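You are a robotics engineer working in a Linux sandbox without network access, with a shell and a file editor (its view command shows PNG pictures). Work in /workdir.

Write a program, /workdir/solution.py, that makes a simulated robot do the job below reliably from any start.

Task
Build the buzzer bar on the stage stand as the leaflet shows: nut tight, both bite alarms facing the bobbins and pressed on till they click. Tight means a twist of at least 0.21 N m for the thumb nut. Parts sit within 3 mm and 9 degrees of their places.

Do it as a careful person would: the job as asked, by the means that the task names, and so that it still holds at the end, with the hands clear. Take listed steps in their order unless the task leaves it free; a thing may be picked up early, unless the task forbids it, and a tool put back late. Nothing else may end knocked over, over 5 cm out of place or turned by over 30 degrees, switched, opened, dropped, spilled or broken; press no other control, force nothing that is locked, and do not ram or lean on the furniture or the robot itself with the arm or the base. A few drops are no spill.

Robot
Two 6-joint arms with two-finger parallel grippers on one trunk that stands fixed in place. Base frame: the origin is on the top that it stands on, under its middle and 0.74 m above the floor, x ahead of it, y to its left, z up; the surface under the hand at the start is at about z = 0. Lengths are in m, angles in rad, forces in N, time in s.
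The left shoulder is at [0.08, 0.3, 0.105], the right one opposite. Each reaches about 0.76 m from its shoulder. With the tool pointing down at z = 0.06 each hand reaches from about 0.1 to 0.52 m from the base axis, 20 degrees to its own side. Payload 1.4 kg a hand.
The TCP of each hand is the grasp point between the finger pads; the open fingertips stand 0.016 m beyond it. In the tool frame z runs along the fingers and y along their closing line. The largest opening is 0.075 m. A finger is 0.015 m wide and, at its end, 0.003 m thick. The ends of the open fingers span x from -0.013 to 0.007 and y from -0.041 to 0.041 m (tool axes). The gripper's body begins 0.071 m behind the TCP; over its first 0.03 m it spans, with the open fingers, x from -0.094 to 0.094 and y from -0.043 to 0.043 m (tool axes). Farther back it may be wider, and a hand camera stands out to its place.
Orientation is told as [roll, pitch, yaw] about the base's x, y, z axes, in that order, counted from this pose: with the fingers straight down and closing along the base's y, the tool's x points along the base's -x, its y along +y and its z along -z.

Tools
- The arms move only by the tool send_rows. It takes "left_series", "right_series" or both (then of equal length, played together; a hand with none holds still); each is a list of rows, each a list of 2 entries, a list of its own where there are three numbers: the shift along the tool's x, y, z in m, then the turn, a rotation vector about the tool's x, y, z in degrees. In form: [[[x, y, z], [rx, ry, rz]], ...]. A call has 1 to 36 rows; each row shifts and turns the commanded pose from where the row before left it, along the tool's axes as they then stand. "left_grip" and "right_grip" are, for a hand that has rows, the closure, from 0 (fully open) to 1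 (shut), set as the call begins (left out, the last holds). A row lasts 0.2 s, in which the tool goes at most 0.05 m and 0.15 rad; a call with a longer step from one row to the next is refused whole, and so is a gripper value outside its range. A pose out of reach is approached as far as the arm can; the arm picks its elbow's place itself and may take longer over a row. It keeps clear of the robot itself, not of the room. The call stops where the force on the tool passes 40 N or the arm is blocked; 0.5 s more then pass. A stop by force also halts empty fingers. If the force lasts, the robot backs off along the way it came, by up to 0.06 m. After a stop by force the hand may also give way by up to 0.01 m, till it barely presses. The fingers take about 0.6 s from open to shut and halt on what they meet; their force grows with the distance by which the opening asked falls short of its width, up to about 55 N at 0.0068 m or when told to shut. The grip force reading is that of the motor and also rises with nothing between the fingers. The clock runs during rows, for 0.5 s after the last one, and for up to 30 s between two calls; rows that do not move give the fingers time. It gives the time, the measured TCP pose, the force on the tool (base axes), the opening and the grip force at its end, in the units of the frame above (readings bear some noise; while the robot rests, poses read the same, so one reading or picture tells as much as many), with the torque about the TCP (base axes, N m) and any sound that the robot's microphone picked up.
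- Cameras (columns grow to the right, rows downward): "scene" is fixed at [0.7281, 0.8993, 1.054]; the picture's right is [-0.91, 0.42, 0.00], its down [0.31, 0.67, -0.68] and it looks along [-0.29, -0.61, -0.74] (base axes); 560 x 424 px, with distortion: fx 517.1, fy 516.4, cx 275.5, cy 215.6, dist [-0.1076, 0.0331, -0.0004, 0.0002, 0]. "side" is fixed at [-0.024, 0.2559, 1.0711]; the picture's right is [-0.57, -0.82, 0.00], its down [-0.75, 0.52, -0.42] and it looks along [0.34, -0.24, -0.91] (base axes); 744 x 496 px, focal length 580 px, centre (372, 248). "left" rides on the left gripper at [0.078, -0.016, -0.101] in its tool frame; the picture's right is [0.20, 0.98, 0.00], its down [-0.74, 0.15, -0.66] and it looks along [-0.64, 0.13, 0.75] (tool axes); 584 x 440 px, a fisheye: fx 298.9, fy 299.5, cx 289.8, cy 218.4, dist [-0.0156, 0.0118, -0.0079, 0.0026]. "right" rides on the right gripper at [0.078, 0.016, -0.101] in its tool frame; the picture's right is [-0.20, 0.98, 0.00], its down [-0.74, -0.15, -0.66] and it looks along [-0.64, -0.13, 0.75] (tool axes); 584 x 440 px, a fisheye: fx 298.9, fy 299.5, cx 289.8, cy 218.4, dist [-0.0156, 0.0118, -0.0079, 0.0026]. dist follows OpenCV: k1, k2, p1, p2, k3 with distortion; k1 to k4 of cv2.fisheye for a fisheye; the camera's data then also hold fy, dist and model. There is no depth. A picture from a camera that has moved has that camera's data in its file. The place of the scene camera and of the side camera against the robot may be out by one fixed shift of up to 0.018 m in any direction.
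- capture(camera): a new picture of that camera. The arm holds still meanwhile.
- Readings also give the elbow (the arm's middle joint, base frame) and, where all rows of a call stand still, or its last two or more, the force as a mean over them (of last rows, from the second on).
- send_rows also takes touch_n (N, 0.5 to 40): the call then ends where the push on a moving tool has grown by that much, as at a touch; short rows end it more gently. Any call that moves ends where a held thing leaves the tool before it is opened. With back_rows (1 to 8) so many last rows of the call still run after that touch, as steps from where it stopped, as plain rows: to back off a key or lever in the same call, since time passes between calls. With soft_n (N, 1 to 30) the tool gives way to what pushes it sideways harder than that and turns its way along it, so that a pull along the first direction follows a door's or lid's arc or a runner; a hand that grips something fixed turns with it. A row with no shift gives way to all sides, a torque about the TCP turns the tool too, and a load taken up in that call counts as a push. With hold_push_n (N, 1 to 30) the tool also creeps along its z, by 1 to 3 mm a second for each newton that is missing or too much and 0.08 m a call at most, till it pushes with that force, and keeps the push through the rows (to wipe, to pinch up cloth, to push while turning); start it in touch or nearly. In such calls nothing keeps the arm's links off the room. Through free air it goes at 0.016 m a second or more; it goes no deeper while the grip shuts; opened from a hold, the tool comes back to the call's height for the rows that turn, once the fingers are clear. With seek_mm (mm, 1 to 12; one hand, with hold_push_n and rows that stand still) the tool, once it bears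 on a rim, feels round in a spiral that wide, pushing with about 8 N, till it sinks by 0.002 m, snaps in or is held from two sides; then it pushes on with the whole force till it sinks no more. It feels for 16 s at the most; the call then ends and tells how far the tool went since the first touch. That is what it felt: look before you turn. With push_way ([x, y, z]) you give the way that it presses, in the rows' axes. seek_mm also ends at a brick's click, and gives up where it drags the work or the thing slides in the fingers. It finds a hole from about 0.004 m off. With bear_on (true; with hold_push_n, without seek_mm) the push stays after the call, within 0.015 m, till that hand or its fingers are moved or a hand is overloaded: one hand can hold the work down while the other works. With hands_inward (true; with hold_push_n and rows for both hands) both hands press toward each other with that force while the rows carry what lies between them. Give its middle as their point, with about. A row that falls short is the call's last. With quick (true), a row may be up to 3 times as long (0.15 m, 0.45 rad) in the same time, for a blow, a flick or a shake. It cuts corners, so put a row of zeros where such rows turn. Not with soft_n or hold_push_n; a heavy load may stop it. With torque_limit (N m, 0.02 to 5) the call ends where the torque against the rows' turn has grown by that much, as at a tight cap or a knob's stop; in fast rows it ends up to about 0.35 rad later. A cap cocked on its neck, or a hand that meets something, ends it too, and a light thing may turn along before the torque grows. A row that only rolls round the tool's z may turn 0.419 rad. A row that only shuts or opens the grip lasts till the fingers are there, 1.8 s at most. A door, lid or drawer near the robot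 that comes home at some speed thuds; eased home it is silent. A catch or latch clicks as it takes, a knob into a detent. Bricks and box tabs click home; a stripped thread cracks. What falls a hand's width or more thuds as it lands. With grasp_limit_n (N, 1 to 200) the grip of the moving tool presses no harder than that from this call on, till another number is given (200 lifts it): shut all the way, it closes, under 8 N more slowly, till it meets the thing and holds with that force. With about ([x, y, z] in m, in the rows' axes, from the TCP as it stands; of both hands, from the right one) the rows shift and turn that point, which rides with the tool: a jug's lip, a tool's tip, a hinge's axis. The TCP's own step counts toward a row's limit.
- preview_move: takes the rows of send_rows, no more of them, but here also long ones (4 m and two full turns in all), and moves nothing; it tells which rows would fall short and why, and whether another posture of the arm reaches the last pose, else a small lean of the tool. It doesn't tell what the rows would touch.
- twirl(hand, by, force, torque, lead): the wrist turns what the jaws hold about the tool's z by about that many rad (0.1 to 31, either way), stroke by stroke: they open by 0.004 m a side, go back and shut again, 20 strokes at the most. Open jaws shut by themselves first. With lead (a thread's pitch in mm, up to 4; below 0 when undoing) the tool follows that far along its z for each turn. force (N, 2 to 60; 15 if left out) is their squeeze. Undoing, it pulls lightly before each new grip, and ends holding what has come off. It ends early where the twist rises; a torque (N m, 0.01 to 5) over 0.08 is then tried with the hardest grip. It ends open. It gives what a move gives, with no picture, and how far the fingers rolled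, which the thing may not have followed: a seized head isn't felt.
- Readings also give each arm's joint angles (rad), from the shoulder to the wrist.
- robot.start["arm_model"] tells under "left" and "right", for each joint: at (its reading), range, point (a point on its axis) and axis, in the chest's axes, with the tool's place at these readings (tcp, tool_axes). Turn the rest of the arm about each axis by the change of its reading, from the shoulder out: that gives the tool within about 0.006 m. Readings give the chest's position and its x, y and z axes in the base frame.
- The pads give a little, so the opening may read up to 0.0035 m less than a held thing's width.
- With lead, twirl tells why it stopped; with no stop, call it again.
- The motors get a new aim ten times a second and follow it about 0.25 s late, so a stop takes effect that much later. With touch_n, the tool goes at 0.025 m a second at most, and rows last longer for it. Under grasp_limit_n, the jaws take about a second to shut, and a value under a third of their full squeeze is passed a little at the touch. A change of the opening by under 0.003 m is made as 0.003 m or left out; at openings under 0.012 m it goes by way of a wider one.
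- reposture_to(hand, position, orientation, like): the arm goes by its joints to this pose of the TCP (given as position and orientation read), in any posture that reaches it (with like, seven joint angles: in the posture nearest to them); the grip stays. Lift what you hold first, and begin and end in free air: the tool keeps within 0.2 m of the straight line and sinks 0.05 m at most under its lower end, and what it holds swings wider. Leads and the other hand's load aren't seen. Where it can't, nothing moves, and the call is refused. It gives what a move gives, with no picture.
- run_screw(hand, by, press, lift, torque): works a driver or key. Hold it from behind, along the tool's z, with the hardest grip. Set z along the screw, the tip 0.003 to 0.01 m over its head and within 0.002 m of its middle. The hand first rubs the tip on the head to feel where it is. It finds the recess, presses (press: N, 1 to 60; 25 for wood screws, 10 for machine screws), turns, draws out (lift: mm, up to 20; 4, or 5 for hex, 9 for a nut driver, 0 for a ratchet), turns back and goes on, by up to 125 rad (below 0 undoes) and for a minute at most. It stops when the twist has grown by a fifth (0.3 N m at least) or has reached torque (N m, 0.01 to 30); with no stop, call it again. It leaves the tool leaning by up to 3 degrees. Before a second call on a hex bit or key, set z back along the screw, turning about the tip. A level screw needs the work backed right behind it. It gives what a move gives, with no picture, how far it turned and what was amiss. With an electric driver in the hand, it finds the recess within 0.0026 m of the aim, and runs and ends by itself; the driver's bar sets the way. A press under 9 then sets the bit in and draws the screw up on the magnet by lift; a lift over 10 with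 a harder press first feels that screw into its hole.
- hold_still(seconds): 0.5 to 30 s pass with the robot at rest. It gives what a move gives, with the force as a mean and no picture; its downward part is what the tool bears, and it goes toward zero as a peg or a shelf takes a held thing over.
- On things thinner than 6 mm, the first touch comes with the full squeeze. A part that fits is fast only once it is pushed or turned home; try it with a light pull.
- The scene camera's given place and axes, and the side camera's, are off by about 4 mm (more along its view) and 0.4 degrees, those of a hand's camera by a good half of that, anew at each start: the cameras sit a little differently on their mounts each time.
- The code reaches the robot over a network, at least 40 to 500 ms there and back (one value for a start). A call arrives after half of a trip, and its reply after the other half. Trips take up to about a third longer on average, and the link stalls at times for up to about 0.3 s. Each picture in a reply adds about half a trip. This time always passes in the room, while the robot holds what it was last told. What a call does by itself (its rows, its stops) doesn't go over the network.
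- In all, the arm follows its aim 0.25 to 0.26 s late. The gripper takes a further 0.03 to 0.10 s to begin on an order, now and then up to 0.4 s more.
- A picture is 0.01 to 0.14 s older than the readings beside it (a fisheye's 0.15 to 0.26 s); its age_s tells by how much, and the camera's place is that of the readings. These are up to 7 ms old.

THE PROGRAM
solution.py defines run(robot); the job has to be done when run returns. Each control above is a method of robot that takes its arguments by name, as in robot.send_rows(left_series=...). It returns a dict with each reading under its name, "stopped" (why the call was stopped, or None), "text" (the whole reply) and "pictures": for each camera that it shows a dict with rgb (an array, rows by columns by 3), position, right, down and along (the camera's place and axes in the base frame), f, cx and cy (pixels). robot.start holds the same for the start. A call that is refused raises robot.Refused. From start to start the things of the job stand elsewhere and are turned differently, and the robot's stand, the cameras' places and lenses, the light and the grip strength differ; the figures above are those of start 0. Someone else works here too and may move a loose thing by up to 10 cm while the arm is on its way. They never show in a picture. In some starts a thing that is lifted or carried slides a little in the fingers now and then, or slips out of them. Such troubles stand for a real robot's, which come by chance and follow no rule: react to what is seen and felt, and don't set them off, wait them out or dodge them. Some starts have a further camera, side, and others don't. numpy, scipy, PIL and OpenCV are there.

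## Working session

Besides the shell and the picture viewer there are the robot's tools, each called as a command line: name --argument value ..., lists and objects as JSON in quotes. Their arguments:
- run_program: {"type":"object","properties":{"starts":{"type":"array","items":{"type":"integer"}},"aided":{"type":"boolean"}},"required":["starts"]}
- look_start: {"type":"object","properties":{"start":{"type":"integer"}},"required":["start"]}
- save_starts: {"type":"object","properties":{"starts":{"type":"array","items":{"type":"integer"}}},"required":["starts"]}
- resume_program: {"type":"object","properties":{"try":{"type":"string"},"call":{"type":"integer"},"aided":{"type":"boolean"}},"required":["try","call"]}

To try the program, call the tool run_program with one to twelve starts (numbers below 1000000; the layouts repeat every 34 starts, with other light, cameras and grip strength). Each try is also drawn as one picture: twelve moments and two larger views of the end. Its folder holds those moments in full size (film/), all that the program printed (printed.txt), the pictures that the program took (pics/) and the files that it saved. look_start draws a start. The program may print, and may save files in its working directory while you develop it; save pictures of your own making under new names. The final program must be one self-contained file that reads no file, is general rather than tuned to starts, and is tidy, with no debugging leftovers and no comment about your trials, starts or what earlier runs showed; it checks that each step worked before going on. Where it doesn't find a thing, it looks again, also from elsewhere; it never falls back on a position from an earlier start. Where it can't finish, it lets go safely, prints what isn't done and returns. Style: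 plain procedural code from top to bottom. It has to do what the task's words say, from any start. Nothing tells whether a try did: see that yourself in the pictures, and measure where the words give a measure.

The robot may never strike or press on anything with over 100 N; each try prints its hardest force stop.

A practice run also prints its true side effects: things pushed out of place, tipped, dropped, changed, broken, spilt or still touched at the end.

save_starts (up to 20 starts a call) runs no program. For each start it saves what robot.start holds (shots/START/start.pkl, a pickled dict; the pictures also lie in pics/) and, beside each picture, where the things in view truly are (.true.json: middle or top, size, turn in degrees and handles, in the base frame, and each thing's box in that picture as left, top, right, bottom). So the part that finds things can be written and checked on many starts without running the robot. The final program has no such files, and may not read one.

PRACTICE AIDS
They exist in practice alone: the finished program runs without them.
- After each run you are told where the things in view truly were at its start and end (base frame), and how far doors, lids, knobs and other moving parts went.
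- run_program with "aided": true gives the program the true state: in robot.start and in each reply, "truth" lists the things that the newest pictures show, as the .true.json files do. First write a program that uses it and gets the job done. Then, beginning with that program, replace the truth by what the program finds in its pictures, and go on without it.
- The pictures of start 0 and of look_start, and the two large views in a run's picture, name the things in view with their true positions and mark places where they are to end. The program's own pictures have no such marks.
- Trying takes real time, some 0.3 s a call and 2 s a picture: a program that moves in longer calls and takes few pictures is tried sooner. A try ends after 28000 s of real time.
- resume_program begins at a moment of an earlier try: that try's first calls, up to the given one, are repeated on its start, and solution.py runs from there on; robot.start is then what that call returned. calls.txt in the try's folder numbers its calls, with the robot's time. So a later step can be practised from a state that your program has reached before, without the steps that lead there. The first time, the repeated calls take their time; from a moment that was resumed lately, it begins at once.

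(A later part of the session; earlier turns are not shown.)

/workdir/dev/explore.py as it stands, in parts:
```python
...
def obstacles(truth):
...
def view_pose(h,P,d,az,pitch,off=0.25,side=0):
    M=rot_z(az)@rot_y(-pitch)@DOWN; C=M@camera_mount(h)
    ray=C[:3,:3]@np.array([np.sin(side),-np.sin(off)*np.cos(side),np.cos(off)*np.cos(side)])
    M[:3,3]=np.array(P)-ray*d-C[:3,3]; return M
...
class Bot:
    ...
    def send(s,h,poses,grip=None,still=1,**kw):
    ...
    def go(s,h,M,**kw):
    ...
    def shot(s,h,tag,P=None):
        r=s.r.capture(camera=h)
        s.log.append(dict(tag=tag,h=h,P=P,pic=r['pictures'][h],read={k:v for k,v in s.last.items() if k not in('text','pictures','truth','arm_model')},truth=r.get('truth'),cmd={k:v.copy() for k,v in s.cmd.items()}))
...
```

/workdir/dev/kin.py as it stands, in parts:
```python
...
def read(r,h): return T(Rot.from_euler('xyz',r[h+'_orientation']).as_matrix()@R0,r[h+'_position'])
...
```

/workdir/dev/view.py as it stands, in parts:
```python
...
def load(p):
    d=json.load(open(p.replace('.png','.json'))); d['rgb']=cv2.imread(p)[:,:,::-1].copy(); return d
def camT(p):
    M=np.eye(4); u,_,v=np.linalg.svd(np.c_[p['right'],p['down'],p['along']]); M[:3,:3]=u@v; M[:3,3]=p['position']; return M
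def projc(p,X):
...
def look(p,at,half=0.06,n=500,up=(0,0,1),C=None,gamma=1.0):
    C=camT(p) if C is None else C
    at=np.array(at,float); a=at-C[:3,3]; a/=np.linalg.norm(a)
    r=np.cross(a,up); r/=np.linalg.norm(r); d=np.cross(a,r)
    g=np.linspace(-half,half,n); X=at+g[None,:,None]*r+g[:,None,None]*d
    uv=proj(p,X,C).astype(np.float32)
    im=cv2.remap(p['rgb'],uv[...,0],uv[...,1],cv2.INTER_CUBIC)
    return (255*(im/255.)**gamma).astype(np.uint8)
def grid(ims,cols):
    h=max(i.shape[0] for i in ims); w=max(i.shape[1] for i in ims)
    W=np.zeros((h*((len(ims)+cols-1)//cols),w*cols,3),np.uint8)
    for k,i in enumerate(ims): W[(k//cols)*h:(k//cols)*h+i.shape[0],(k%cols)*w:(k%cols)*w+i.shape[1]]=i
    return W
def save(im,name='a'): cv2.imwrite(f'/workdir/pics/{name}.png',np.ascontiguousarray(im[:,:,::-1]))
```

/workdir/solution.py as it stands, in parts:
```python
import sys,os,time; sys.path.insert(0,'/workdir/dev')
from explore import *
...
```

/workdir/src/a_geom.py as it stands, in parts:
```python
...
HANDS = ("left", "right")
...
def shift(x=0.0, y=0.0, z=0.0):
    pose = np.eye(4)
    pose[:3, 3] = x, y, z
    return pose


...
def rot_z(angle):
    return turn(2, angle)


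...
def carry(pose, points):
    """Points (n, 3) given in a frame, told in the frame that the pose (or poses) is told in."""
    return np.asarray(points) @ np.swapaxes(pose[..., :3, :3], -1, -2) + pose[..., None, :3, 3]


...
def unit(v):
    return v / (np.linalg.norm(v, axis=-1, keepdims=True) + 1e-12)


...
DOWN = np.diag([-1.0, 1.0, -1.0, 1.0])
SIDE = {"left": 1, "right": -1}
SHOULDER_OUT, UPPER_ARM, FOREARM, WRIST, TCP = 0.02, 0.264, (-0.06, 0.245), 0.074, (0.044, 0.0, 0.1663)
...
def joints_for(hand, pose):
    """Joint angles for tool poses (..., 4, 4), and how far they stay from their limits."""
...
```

View /workdir/pics/a.png

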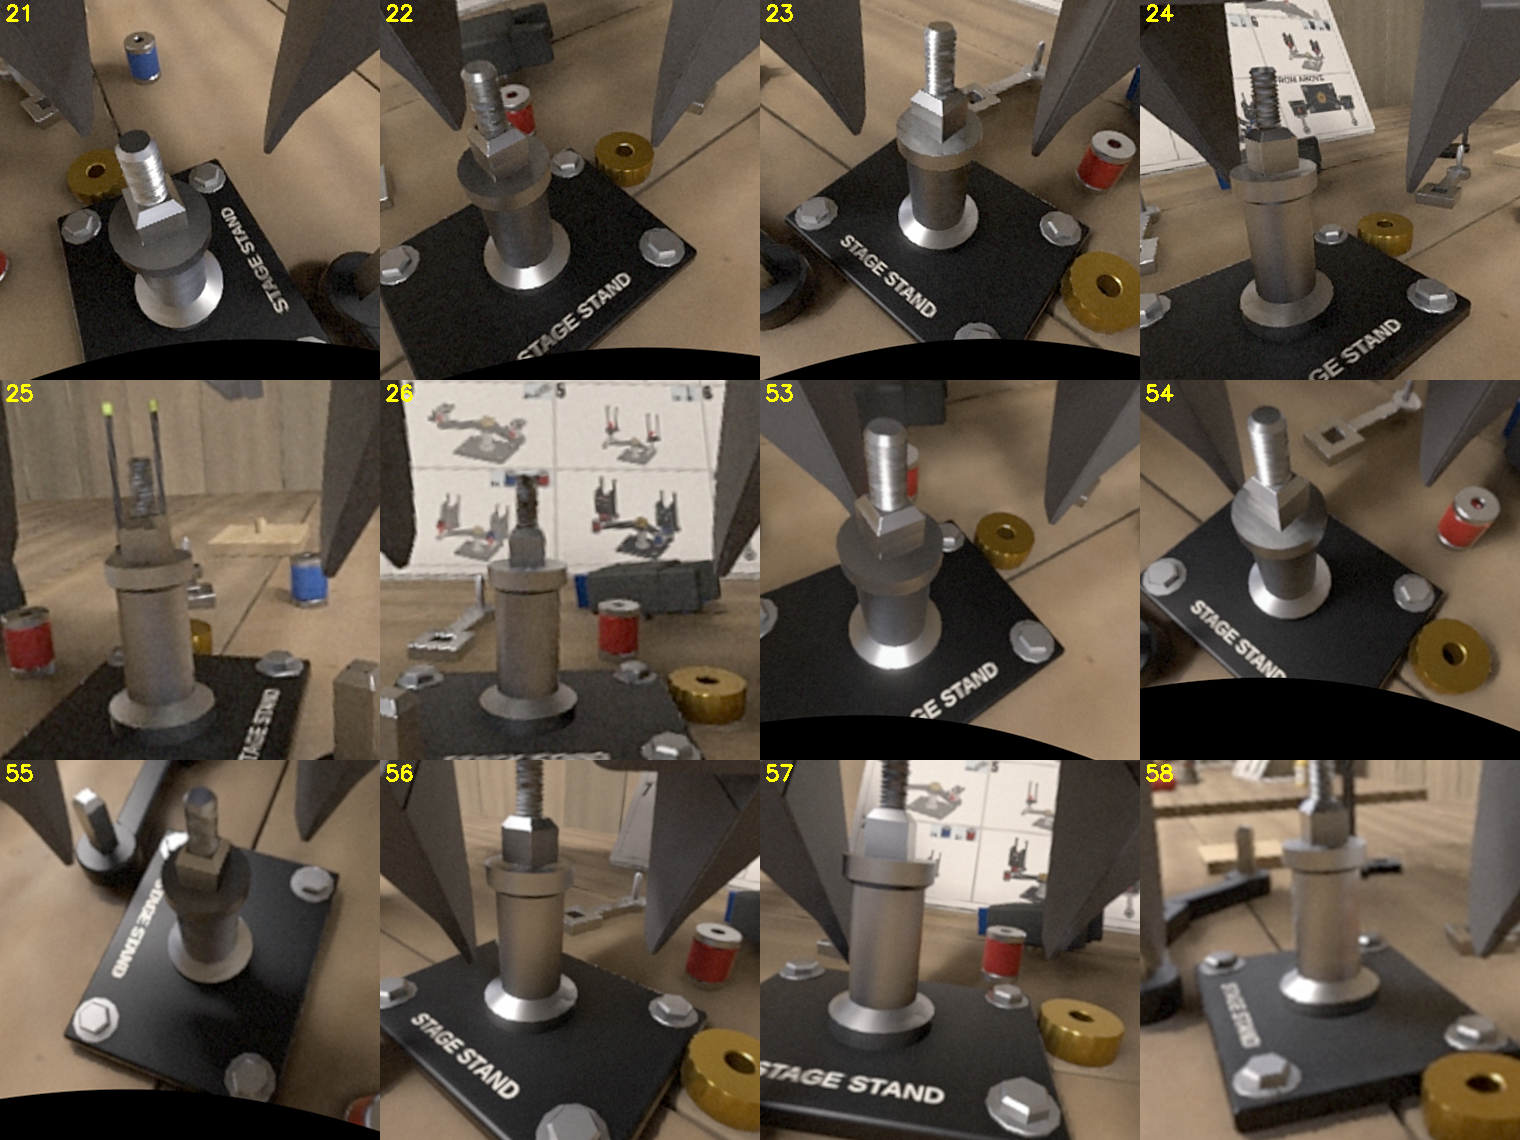

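View /workdir/pics/b.png

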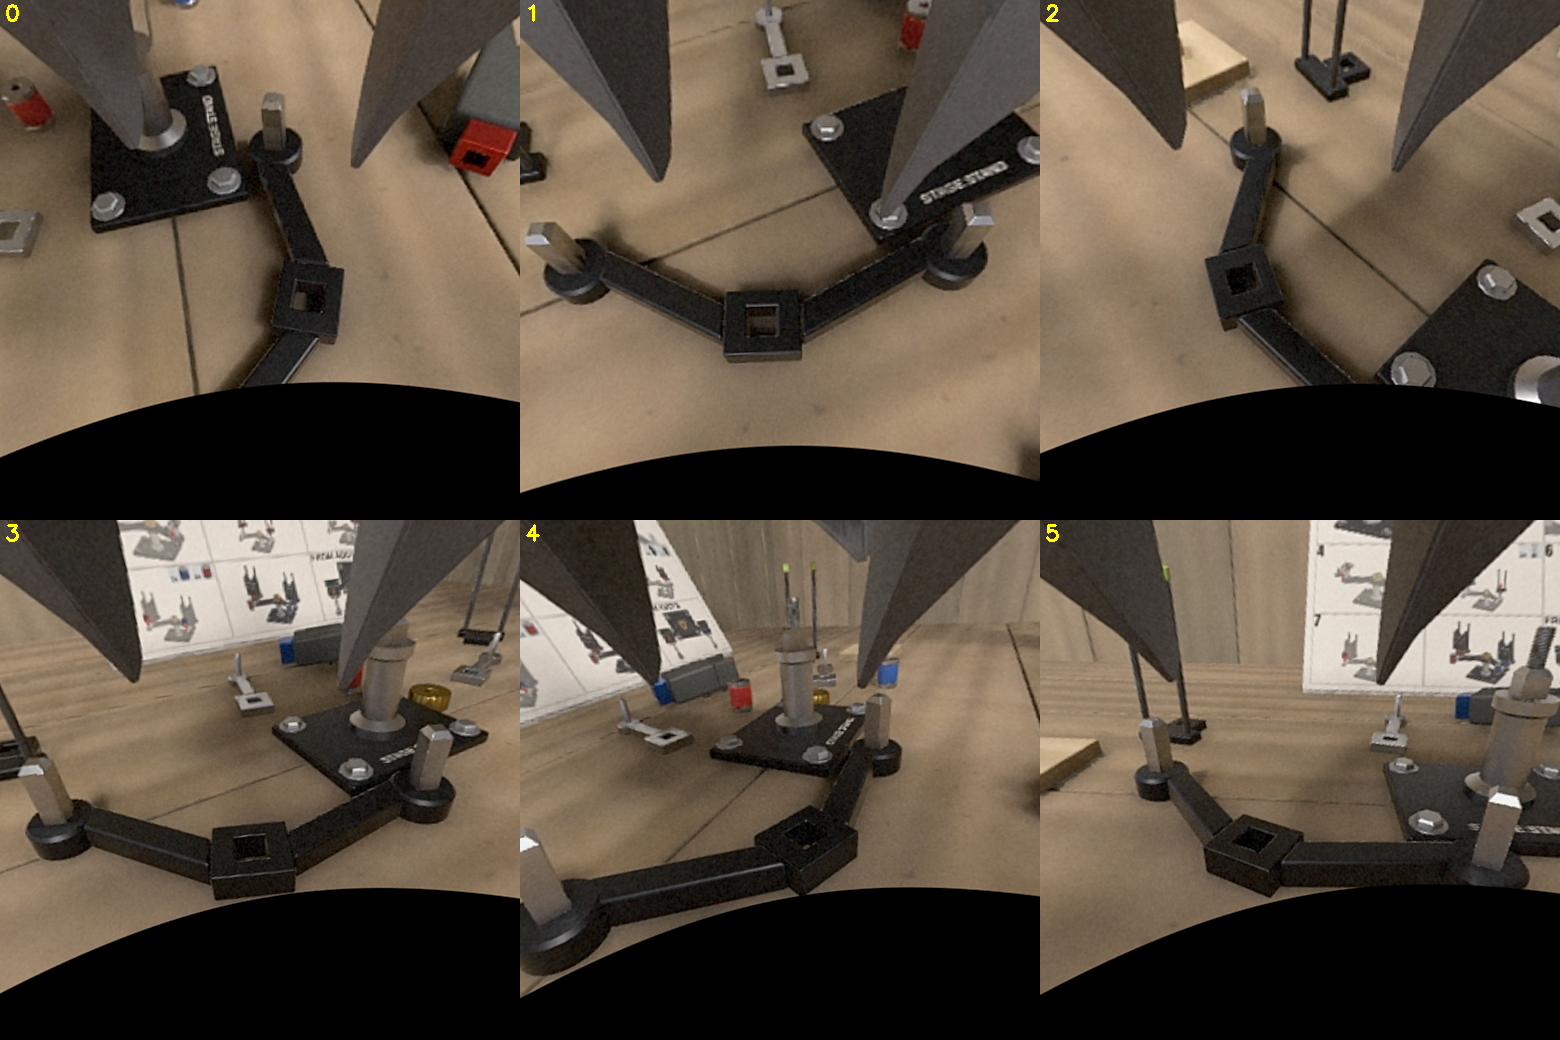

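```bash
cd /workdir; python3 - <<'E'
import sys; sys.path.insert(0,'/workdir/dev')
from view import *
L=pickle.load(open('/workdir/runs/005_start18/log.pkl','rb'))
def tiles(idx,half,n=400):
    ims=[]
    for i in idx:
        l=L[i]
        im=look(l['pic'],l['P'],half,n,gamma=0.6); cv2.putText(im,str(i),(5,20),0,0.7,(255,255,0),2); ims.append(im)
    return ims
save(grid(tiles([13,14,15,16,47,48],0.06,380)+tiles([20,52],0.05,380)+tiles([28,30,44,46],0.03,380),4),'a')
save(grid(tiles([9,10,12,36,37,38],0.075,380)+tiles([8,34],0.05,380),4),'b')
E
```

```text
(no output)
```

View /workdir/pics/a.png

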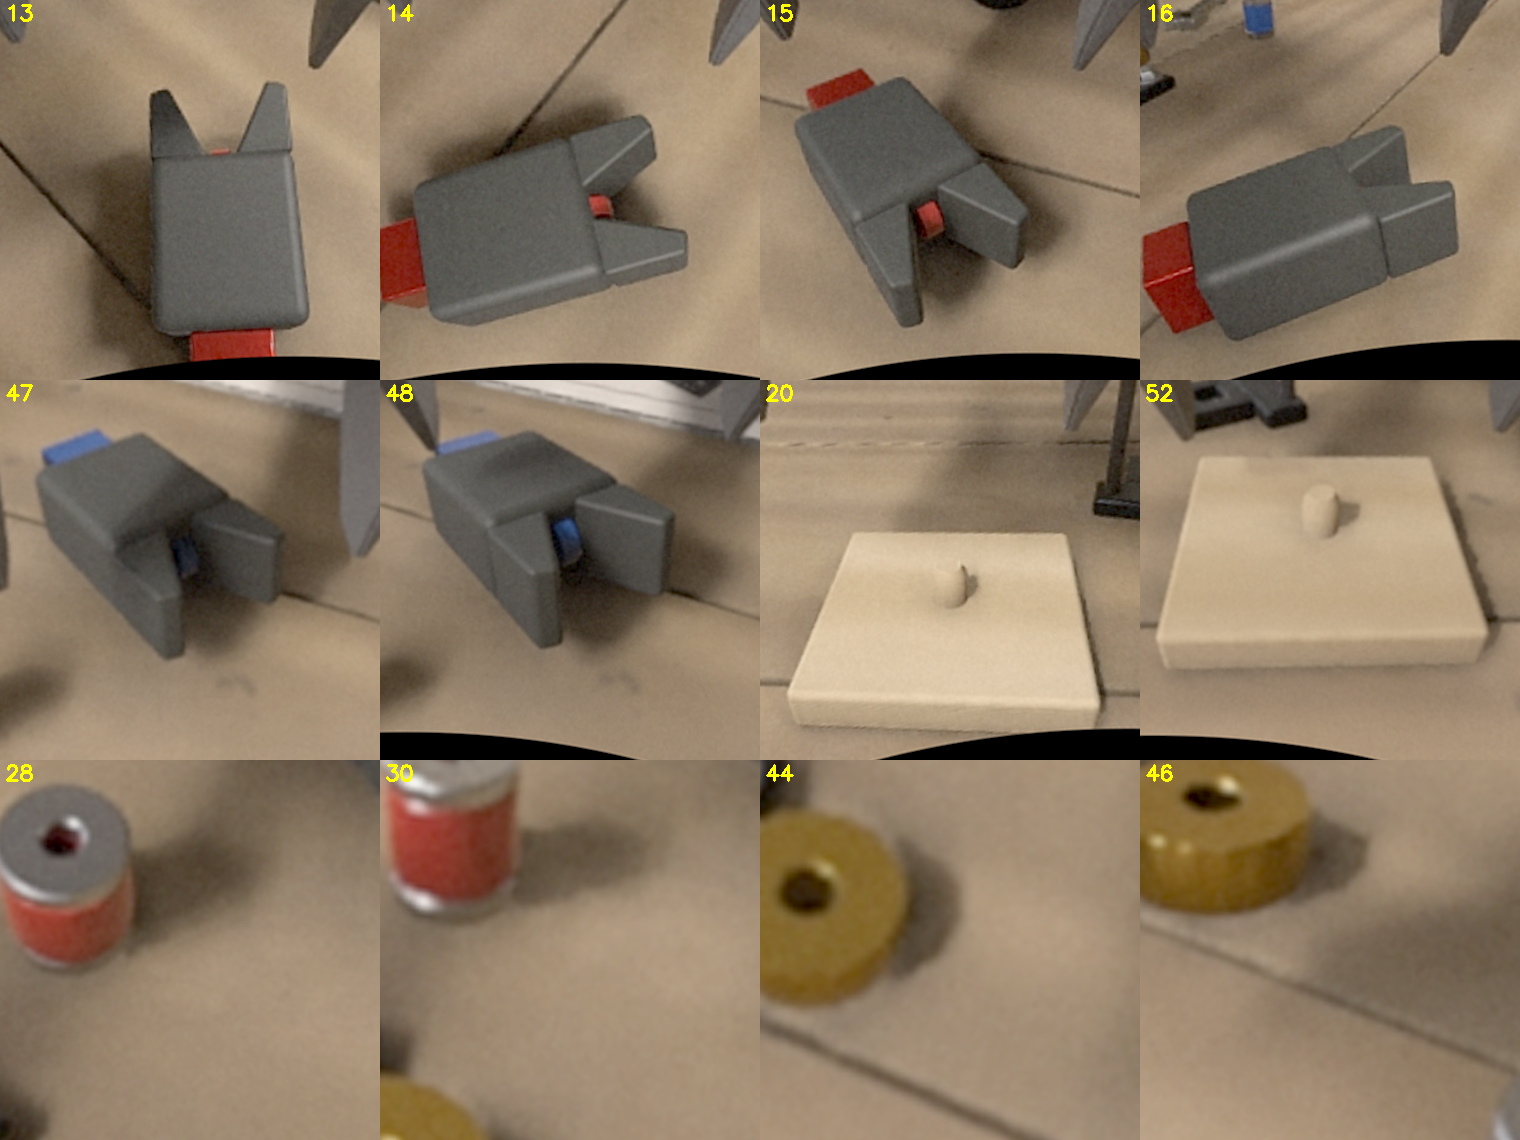

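View /workdir/pics/b.png

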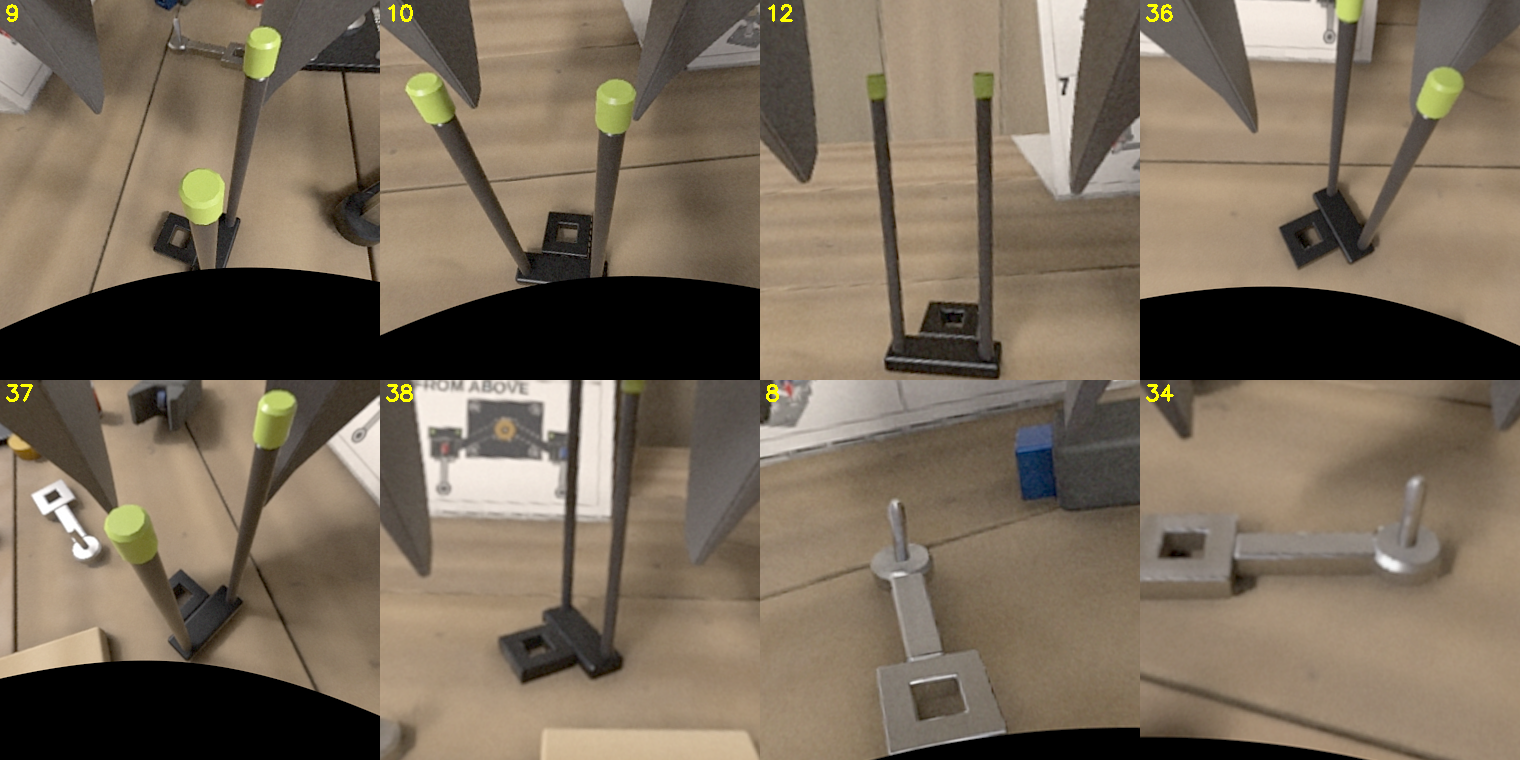

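```bash
cd /workdir
python3 - <<'E'
import sys; sys.path.insert(0,'/workdir/dev')
from view import *
ims=[]
for s in range(1,21):
    h='left' if s%2 else 'right'
    im=cv2.resize(load(f'/workdir/shots/{s}/pics/000_{h}.png')['rgb'][:330],None,fx=0.66,fy=0.66,interpolation=cv2.INTER_AREA); cv2.putText(im,str(s),(5,20),0,0.7,(255,255,0),2); ims.append(im)
save(grid(ims,4))
E
```

```text
(no output)
```

View /workdir/pics/a.png

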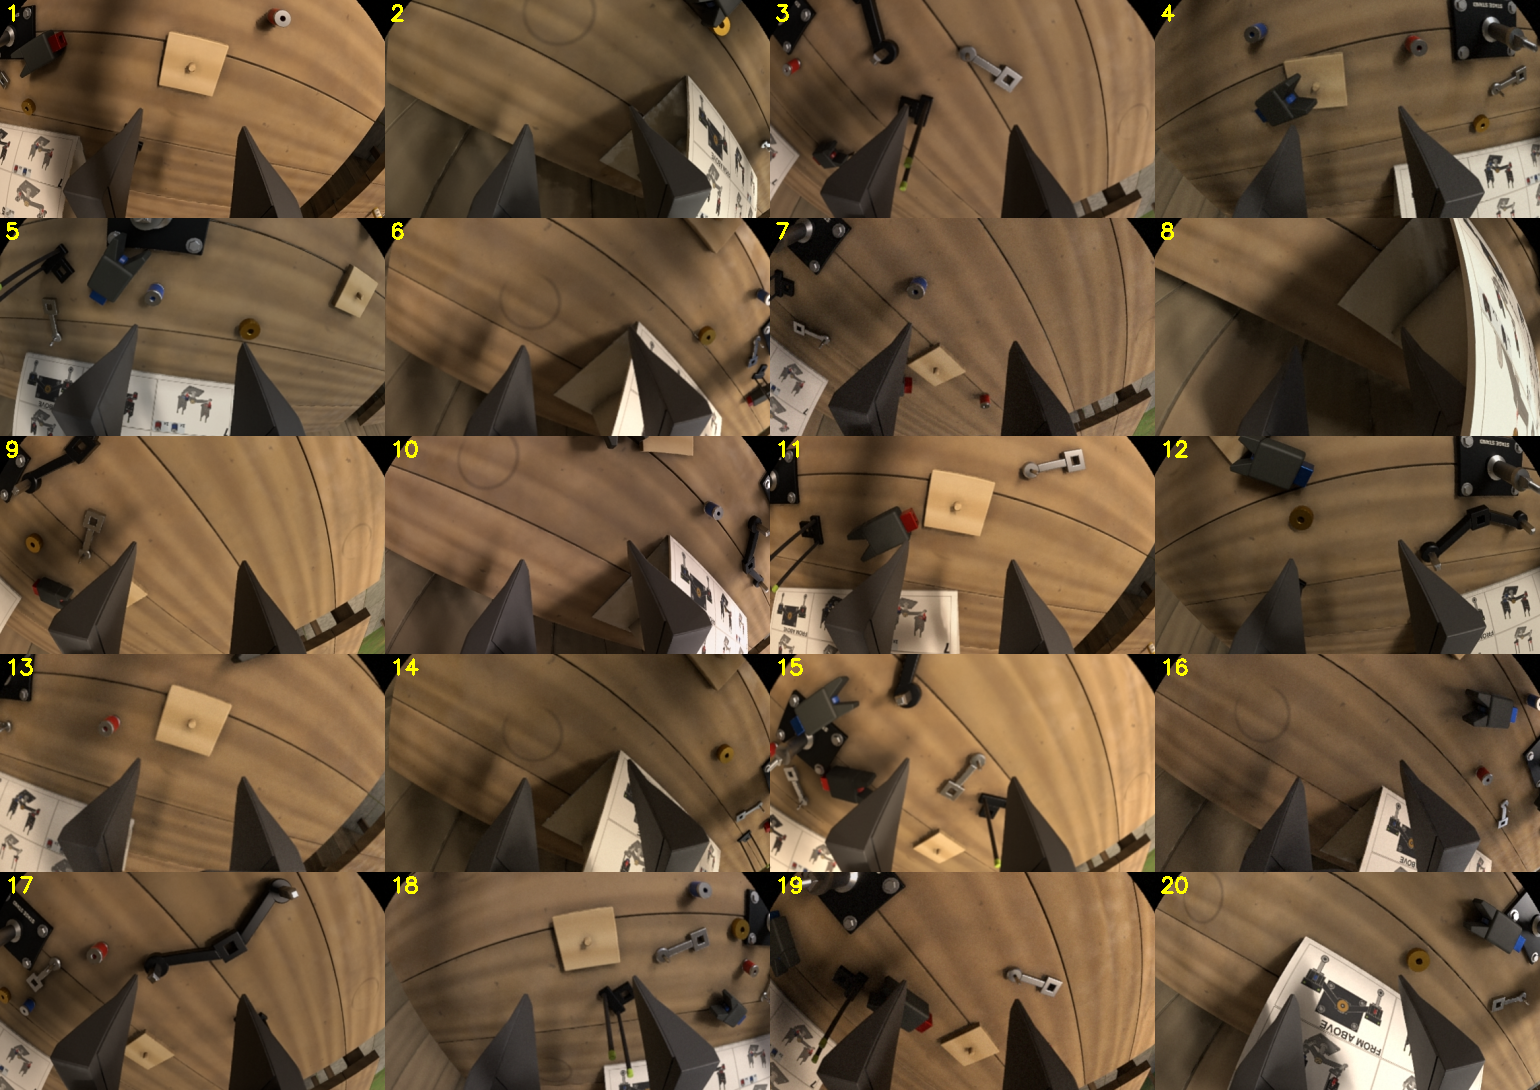

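```bash
cd /workdir; cat > src/b_solids.py <<'E'


# ---------------------------------------------------------------- solids

PAINTS = ("table", "black", "grey", "steel", "red", "blue", "brass", "lime", "wood", "paper", "hand")
PAINT = {name: number for number, name in enumerate(PAINTS)}
MOST_FACES = 52


def rect(x0, x1, y0, y1, z, corner=0.0):
    """A ring of points (mm) round a rectangle, with rounded corners if asked."""
    ring = []
    for k, (x, y) in enumerate(((x1 - corner, y1 - corner), (x0 + corner, y1 - corner),
                                (x0 + corner, y0 + corner), (x1 - corner, y0 + corner))):
        for a in (np.array([0, 0.5, 1]) + k) * math.pi / 2 if corner else [0]:
            ring.append((x + corner * math.cos(a), y + corner * math.sin(a), z))
    return np.array(ring)


def square(x, y, z, width):
    return rect(x - width / 2, x + width / 2, y - width / 2, y + width / 2, z)


def circle(x, y, z, width, count=16):
    a = np.arange(count) * 2 * math.pi / count
    radius = width / (1 + math.cos(math.pi / count))
    return np.c_[x + radius * np.cos(a), y + radius * np.sin(a), np.full(count, z)]


def solid(paint, *rings, hole=None, pose=None, edges=True):
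    """A convex solid lofted through rings (mm). A hole is a ring that is drawn on both end faces."""
    rings = np.array(rings) * MM
    if pose is not None:
        rings = carry(pose, rings)
    levels, count = rings.shape[:2]
    middle = rings.mean((0, 1))

    def plane(corners):
        normal = unit(np.cross(corners - corners.mean(0), np.roll(corners, -1, 0) - corners.mean(0)).sum(0))
        normal *= np.sign(normal @ (corners.mean(0) - middle))
        return np.r_[normal, (corners @ normal).max()]

    ends = [plane(rings[0]), plane(rings[-1])]
    sides = [[plane(np.array([rings[k, i], rings[k, (i + 1) % count], rings[k + 1, (i + 1) % count], rings[k + 1, i]]))
              for i in range(count)] for k in range(levels - 1)]
    lines = []
    for k, i in itertools.product(range(levels), range(count)):
        below, above = ends[0] if k == 0 else sides[k - 1][i], ends[1] if k == levels - 1 else sides[k][i]
        lines.append((rings[k, i], rings[k, (i + 1) % count], below[:3], above[:3], 0))
        if k < levels - 1:
            lines.append((rings[k, i], rings[k + 1, i], sides[k][i - 1][:3], sides[k][i][:3], int(count > 6)))
    if hole is not None:
        for end, ring in zip(ends, rings[[0, -1]]):
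            rim = np.c_[hole[:, :2] * MM, np.full(len(hole), ring[0, 2])]
            lines += [(a, b, end[:3], end[:3], 2) for a, b in zip(rim, np.roll(rim, -1, 0))]
    planes = np.tile([0.0, 0.0, 0.0, 1.0], (MOST_FACES, 1))
    planes[:2 + count * (levels - 1)] = ends + [p for row in sides for p in row]
    return dict(paint=PAINT[paint], points=rings.reshape(-1, 3), planes=planes, lines=lines if edges else [],
                middle=middle, radius=np.linalg.norm(rings - middle, axis=2).max())


def model(solids, spacing=1.5 * MM, counts=None):
    """Gathers solids into arrays, with sample points along all their edges."""
    lines = [line + (number,) for number, s in enumerate(solids) for line in s["lines"]]
    a, b, first, second, kind, owner = (np.array(column) for column in zip(*lines))
    length = np.linalg.norm(b - a, axis=1)
    counts = np.maximum(1, np.round(length / spacing)).astype(int) if counts is None else counts
    line = np.repeat(np.arange(len(lines)), counts)
    share = np.concatenate([(np.arange(n) + 0.5) / n for n in counts])
    return dict(solids=solids, counts=counts, at=a[line] + (b - a)[line] * share[:, None], way=unit(b - a)[line],
                first=first[line], second=second[line], kind=kind[line], owner=owner[line],
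                length=(length / counts)[line], points=np.vstack([s["points"] for s in solids]),
                **{key: np.array([s[key] for s in solids]) for key in ("planes", "paint", "middle", "radius")})


def cast(things, eye, rays):
    """For unit rays from an eye: distance to the first solid, its paint, and which of the (model, pose) pairs it is."""
    depth, paint, which = np.full(len(rays), np.inf), np.zeros(len(rays), int), np.full(len(rays), -1)
    for number, (shape, pose) in enumerate(things):
        origin, ways = (eye - pose[:3, 3]) @ pose[:3, :3], rays @ pose[:3, :3]
        toward = shape["middle"] - origin
        along = ways @ toward.T
        near = ((toward ** 2).sum(1) - np.maximum(along, 0) ** 2) < shape["radius"] ** 2
        for k in np.flatnonzero(near.any(0)):
            some = np.flatnonzero(near[:, k])
            planes = shape["planes"][k][shape["planes"][k][:, :3].any(1)]
            slope = ways[some] @ planes[:, :3].T
            reach = (planes[:, 3] - planes[:, :3] @ origin) / np.where(slope == 0, 1e-12, slope)
            enter, leave = np.where(slope < 0, reach, 0).max(1), np.where(slope >= 0, reach, np.inf).min(1)
            hit = (enter < leave) & (enter < depth[some])
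            depth[some[hit]], paint[some[hit]], which[some[hit]] = enter[hit], shape["paint"][k], number
    return depth, paint, which


# ---------------------------------------------------------------- cameras

def camera_pose(picture):
    u, _, v = np.linalg.svd(np.c_[picture["right"], picture["down"], picture["along"]])
    pose = shift(*picture["position"])
    pose[:3, :3] = u @ v
    return pose


def project(picture, points):
    """Pixels of points that are told in the camera's own frame."""
    x, y, z = points[..., 0], points[..., 1], points[..., 2]
    k = picture.get("dist", np.zeros(5))
    if picture.get("model") == "fisheye":
        off = np.hypot(x, y) + 1e-12
        angle = np.minimum(np.arctan2(off, z), 1.5)
        scale = angle * (1 + sum(k[i] * angle ** (2 * i + 2) for i in range(4))) / off
        a, b = x * scale, y * scale
    else:
        a, b = np.clip(x / np.maximum(z, 1e-6), -1.2, 1.2), np.clip(y / np.maximum(z, 1e-6), -1.2, 1.2)
        r2 = a * a + b * b
        scale = 1 + r2 * (k[0] + r2 * (k[1] + r2 * k[4]))
        a, b = (a * scale + 2 * k[2] * a * b + k[3] * (r2 + 2 * a * a),
                b * scale + k[2] * (r2 + 2 * b * b) + 2 * k[3] * a * b)
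    return np.stack([picture["f"] * a + picture["cx"], picture.get("fy", picture["f"]) * b + picture["cy"]], -1)


def rays_of(picture, pixels):
    """Unit rays, in the camera's own frame, through pixels."""
    focal = np.array([picture["f"], picture.get("fy", picture["f"])])
    flat = (pixels - [picture["cx"], picture["cy"]]) / focal
    for _ in range(4):
        if picture.get("model") == "fisheye":
            angle = np.linalg.norm(flat, axis=-1, keepdims=True) + 1e-9
            rays = np.concatenate([flat * np.sin(angle) / angle, np.cos(angle)], -1)
        else:
            rays = unit(np.concatenate([flat, np.ones_like(flat[..., :1])], -1))
        flat = flat + (pixels - project(picture, rays)) / focal
    return rays


def sample(image, pixels):
    """Values of an image at pixels of any shape (..., 2)."""
    flat = pixels.reshape(-1, 2).astype(np.float32)
    grid = np.vstack([flat, np.zeros((-len(flat) % 512, 2), np.float32)]).reshape(-1, 512, 2)
    values = cv2.remap(image, grid, None, cv2.INTER_LINEAR, borderMode=cv2.BORDER_REPLICATE)
    return values.reshape((-1,) + image.shape[2:])[:len(flat)].reshape(pixels.shape[:-1] + image.shape[2:])
E
cat > dev/shapes.py <<'E'
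# parametric shapes for measuring
from core import *
PAR=dict(
 stand=dict(px=55,py=40,pz=6,bx=43,by=28,wd=18,wz=1.5,fd=31,fz=11,fz2=14,cd=21,kz0=49,kz1=55,kd=26,bw=12,bz=64,bz2=68,bw2=8,sd=8,sz=86),
 bar=dict(ex=87,ey=32,ed=26,h=12,hw=28,hh=12,ho=13,aw=13,ah=12,a0y=0,a1y=32,pw=9,pz=40,pz2=44,pw2=5),
 arm=dict(w=26,h=6,ho=10.5,sw=10,sh=6,sz=0.01,ey=59,ed=18,eh=6,pd=4.5,pz=28),
 ears=dict(w=26,h=6,ho=10.5,y0=13,y1=30,bx=24,bh=8,rx=18,ry=22,rd=5,tz=111,td=6.5,top=120),
 alarm=dict(fw=22,fz=12,ho=10,bx=21,by0=13,by1=13,bz=62,c=3.5,hx0=6,hx1=21,hx2=16,hx3=21,hy=12,hy2=11,top=87),
 bobbin=dict(d=20,z0=4,z1=23,top=27,bd=19,ho=6),
 nut=dict(d=30,h=12,ho=9),
 peg=dict(w=70,h=10,d=8,top=23),
)
def build(kind,p):
    class P: pass
    P.__dict__
    for k,v in p.items(): setattr(P,k,v)
    def cyl(paint,x,y,z0,z1,d,**k): return solid(paint,circle(x,y,z0,d),circle(x,y,z1,d),**k)
    def box(paint,x0,x1,y0,y1,z0,z1,**k): return solid(paint,rect(x0,x1,y0,y1,z0),rect(x0,x1,y0,y1,z1),**k)
    if kind=='stand':
        return [box('black',-P.px,P.px,-P.py,P.py,0,P.pz)]+[cyl('steel',sx*P.bx,sy*P.by,P.pz,P.pz+P.wz,P.wd) for sx in(-1,1) for sy in(-1,1)]+[
          solid('steel',circle(0,0,P.pz,P.fd),circle(0,0,P.fz,P.fd),circle(0,0,P.fz2,P.cd)),cyl('steel',0,0,P.fz2,P.kz0,P.cd),cyl('steel',0,0,P.kz0,P.kz1,P.kd),
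          solid('steel',square(0,0,P.kz1,P.bw),square(0,0,P.bz,P.bw),square(0,0,P.bz2,P.bw2)),cyl('steel',0,0,P.bz2,P.sz,P.sd)]
    if kind=='bar':
        S=[box('black',-P.hw/2,P.hw/2,-P.hw/2,P.hw/2,0,P.hh,hole=square(0,0,0,P.ho))]
        for s in(-1,1):
            a=np.array([s*13,-P.a0y]);b=np.array([s*P.ex,-P.a1y]);n=unit(np.array([-(b-a)[1],(b-a)[0]]))*P.aw/2
            ring=np.array([a-n,b-n,b+n,a+n])
            S+=[solid('black',np.c_[ring,[0]*4],np.c_[ring,[P.ah]*4]),cyl('black',s*P.ex,-P.ey,0,P.h,P.ed),
               solid('steel',square(s*P.ex,-P.ey,P.h,P.pw),square(s*P.ex,-P.ey,P.pz,P.pw),square(s*P.ex,-P.ey,P.pz2,P.pw2))]
        return S
    if kind=='arm':
        return [box('steel',-P.w/2,P.w/2,-P.w/2,P.w/2,0,P.h,hole=square(0,0,0,P.ho)),box('steel',-P.sw/2,P.sw/2,-P.ey+P.ed/2-2,-P.w/2+1,P.sz,P.sh),cyl('steel',0,-P.ey,0,P.eh,P.ed),cyl('steel',0,-P.ey,P.eh,P.pz,P.pd)]
    if kind=='ears':
        return [box('black',-P.w/2,P.w/2,-P.w/2,P.y0+1,0,P.h,hole=square(0,0,0,P.ho)),box('black',-P.bx,P.bx,P.y0,P.y1,0,P.bh)]+[c for s in(-1,1) for c in(cyl('grey',s*P.rx,P.ry,P.bh,P.tz,P.rd),cyl('lime',s*P.rx,P.ry,P.tz,P.top,P.td))]
    if kind in('alarm',):
        return [box('red',-P.fw/2,P.fw/2,-P.fw/2,P.fw/2,0,P.fz,hole=square(0,0,0,P.ho)),solid('grey',rect(-P.bx,P.bx,-P.by0,P.by1,P.fz,P.c),rect(-P.bx,P.bx,-P.by0,P.by1,P.bz,P.c))]+[
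          solid('grey',rect(*sorted((s*P.hx0,s*P.hx1)),-P.hy,P.hy,P.bz),rect(*sorted((s*P.hx2,s*P.hx3)),-P.hy2,P.hy2,P.top)) for s in(-1,1)]
    if kind=='bobbin': return [cyl('steel',0,0,0,P.z0,P.d),cyl('red',0,0,P.z0,P.z1,P.bd),cyl('steel',0,0,P.z1,P.top,P.d,hole=circle(0,0,0,P.ho,10))]
    if kind=='nut': return [cyl('brass',0,0,0,P.h,P.d,hole=circle(0,0,0,P.ho,10))]
    if kind=='peg': return [box('wood',-P.w/2,P.w/2,-P.w/2,P.w/2,0,P.h),cyl('wood',0,0,P.h,P.top,P.d)]
KIND={'buzzer bar':'bar','bobbin arm':'arm','snag ears':'ears','red bobbin':'bobbin','blue bobbin':'bobbin','thumb nut':'nut','red bite alarm':'alarm','blue bite alarm':'alarm','peg block':'peg'}
E
cat > dev/core.py <<'E'
import glob as _g,pickle,sys,time,json
for _f in sorted(_g.glob('/workdir/src/[a-x]_*.py')): exec(compile(open(_f).read(),_f,'exec'))
np.set_printoptions(precision=3,suppress=True,linewidth=170)
E
python3 - <<'E'
import sys; sys.path.insert(0,'/workdir/dev')
from view import *
L=pickle.load(open('/workdir/runs/005_start18/log.pkl','rb'))
print(L[0]['truth'][0])
save(grid([cv2.resize((255*(L[i]['pic']['rgb']/255)**0.7).astype(np.uint8),None,fx=1.4,fy=1.4,interpolation=cv2.INTER_CUBIC) for i in (4,56)],2))
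E
```

```text
{'name': 'buzzer bar', 'centre': [0.328, 0.115, 0.022], 'size': [0.2, 0.059, 0.044], 'yaw': 67.0, 'tilt': 0, 'foot_top_z': [0.0, 0.044]}
```

View /workdir/pics/a.png

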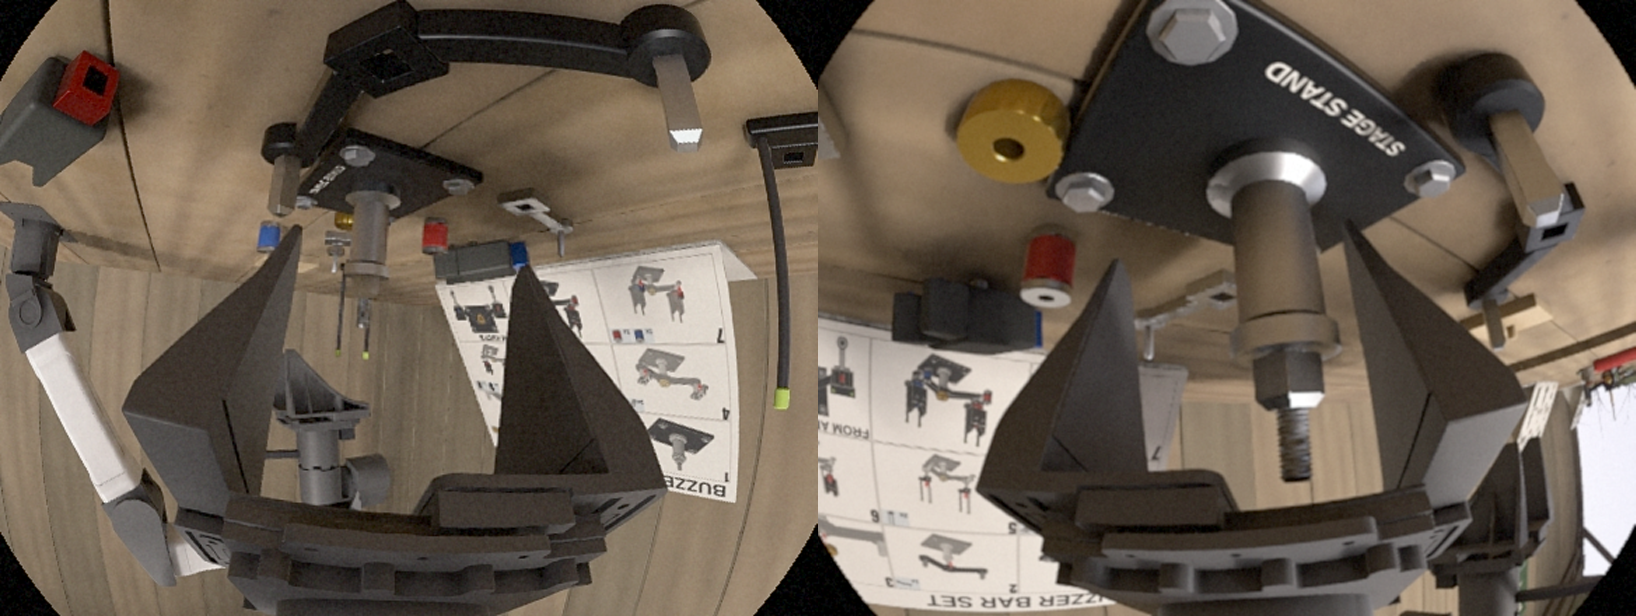

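```bash
cd /workdir; cat > solution.py <<'E'
import sys,os,time; sys.path.insert(0,'/workdir/dev')
from explore import *
def run(robot):
    truth=robot.start['truth']
    b=Bot(robot,obstacles(truth)+[(0.36,0,0.03,0.1)])
    home=dict(b.cmd)
    for h in HANDS:
        b.go(h,shift(0.3,0.33*SIDE[h],0.14)@rot_z(0.9*SIDE[h])@DOWN,still=2)
        for g in (0,0.35,0.7,1,0):
            b.send(h,[],grip=g,still=5); b.shot(h,'own')
    P=np.array([0.39,-0.06,0.23])
    M=view_pose('left',P,0.27,-0.85,0.95,0.1); print(joints_for('left',M))
    b.go('left',M,still=2)
    for yaw in (-0.9,-0.3,0.3,0.75,1.5,2.3,2.75):
        X=shift(0.34,-0.1,0.3)@rot_z(yaw)@DOWN@shift(*TCP)
        print(joints_for('right',X))
        if joints_for('right',X)[1]>0.0:
            b.go('right',X,still=2); b.shot('left','other')
    b.send('right',[],grip=1,still=5); b.shot('left','other')
    b.save()
E
```

```text
(no output)
```

run_program --starts '[18]' --aided true

```text
start 18: the program ran to its end; ended at 49 s after 37 calls; force stops 0; side effects: none; picture: runs/006_start18/film.png
truly, at the start (base frame, m): buzzer bar middle [0.328, 0.115, 0.022], turned 67.0 degrees; bobbin arm middle [0.483, 0.037, 0.014], turned 76.0 degrees; snag ears middle [0.47, 0.215, 0.06], turned 78.0 degrees; red bobbin middle [0.447, -0.044, 0.014], turned -106.0 degrees; bobbin arm middle [0.413, -0.169, 0.014], turned 19.0 degrees; snag ears middle [0.478, -0.259, 0.06], turned -152.0 degrees; blue bobbin middle [0.338, -0.147, 0.014], turned -104.0 degrees; thumb nut middle [0.388, -0.07, 0.006], turned -141.0 degrees; red bite alarm middle [0.182, 0.036, 0.016], turned -42.0 degrees; blue bite alarm middle [0.521, -0.07, 0.016], turned -35.0 degrees; peg block middle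 [0.39, 0.29, 0.012], turned -90.0 degrees; peg block middle [0.39, -0.29, 0.012], turned -90.0 degrees; leaflet middle [0.722, -0.088, 0.133], turned -90.0 degrees
truly, at the end (base frame, m): buzzer bar middle [0.328, 0.115, 0.022], turned 67.0 degrees; bobbin arm middle [0.483, 0.037, 0.014], turned 76.0 degrees; snag ears middle [0.47, 0.215, 0.06], turned 78.0 degrees; red bobbin middle [0.447, -0.044, 0.014], turned -106.0 degrees; bobbin arm middle [0.413, -0.169, 0.014], turned 19.0 degrees; snag ears middle [0.478, -0.259, 0.06], turned -152.0 degrees; blue bobbin middle [0.338, -0.147, 0.014], turned -104.0 degrees; thumb nut middle [0.388, -0.07, 0.006], turned -141.0 degrees; red bite alarm middle [0.182, 0.036, 0.016], turned -42.0 degrees; blue bite alarm middle [0.521, -0.07, 0.016], turned -35.0 degrees; peg block middle [0.39, -0.29, 0.012], turned -90.0 degrees; leaflet middle [0.722, -0.088, 0.133], turned -90.0 degrees; peg block middle [0.39, 0.29, 0.012], turned -90.0 degrees
(array([-0.8707, -0.3367,  1.9081,  0.6203, -0.0168, -0.012 ]), np.float64(0.9146537183053012))
(array([ 0.6202,  0.2774,  1.4737,  1.3905, -0.    ,  1.5202]), np.float64(0.1444968491177876))
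(array([ 0.6202,  0.2774,  1.4737,  1.3905, -0.    ,  0.9202]), np.float64(0.1444968491177876))
(array([ 0.6202,  0.2774,  1.4737,  1.3905, -0.    ,  0.3202]), np.float64(0.1444968491177876))
(array([ 0.6202,  0.2774,  1.4737,  1.3905, -0.    , -0.1298]), np.float64(0.1444968491177876))
(array([ 0.6202,  0.2774,  1.4737,  1.3905, -0.    , -0.8798]), np.float64(0.1444968491177876))
(array([ 0.6202,  0.2774,  1.4737,  1.3905, -0.    , -1.6798]), np.float64(0.1444968491177876))
(array([ 0.6202,  0.2774,  1.4737,  1.3905, -0.    , -2.1298]), np.float64(-0.07075051401717847))
```

```bash
cd /workdir; python3 - <<'E'
import sys; sys.path.insert(0,'/workdir/dev')
from view import *
L=pickle.load(open('/workdir/runs/006_start18/log.pkl','rb'))
print([(l['tag'],l['read'][l['h']+'_grip_width']) for l in L])
save(grid([look(l['pic'],[0.35,-0.09,0.24],0.15,420,gamma=0.55) for l in L if l['tag']=='other'],4))
E
```

```text
[('own', 0.075), ('own', 0.049), ('own', 0.023), ('own', 0.0), ('own', 0.075), ('own', 0.075), ('own', 0.049), ('own', 0.023), ('own', 0.0), ('own', 0.0747), ('other', 0.075), ('other', 0.075), ('other', 0.075), ('other', 0.075), ('other', 0.075), ('other', 0.075), ('other', 0.075)]
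```

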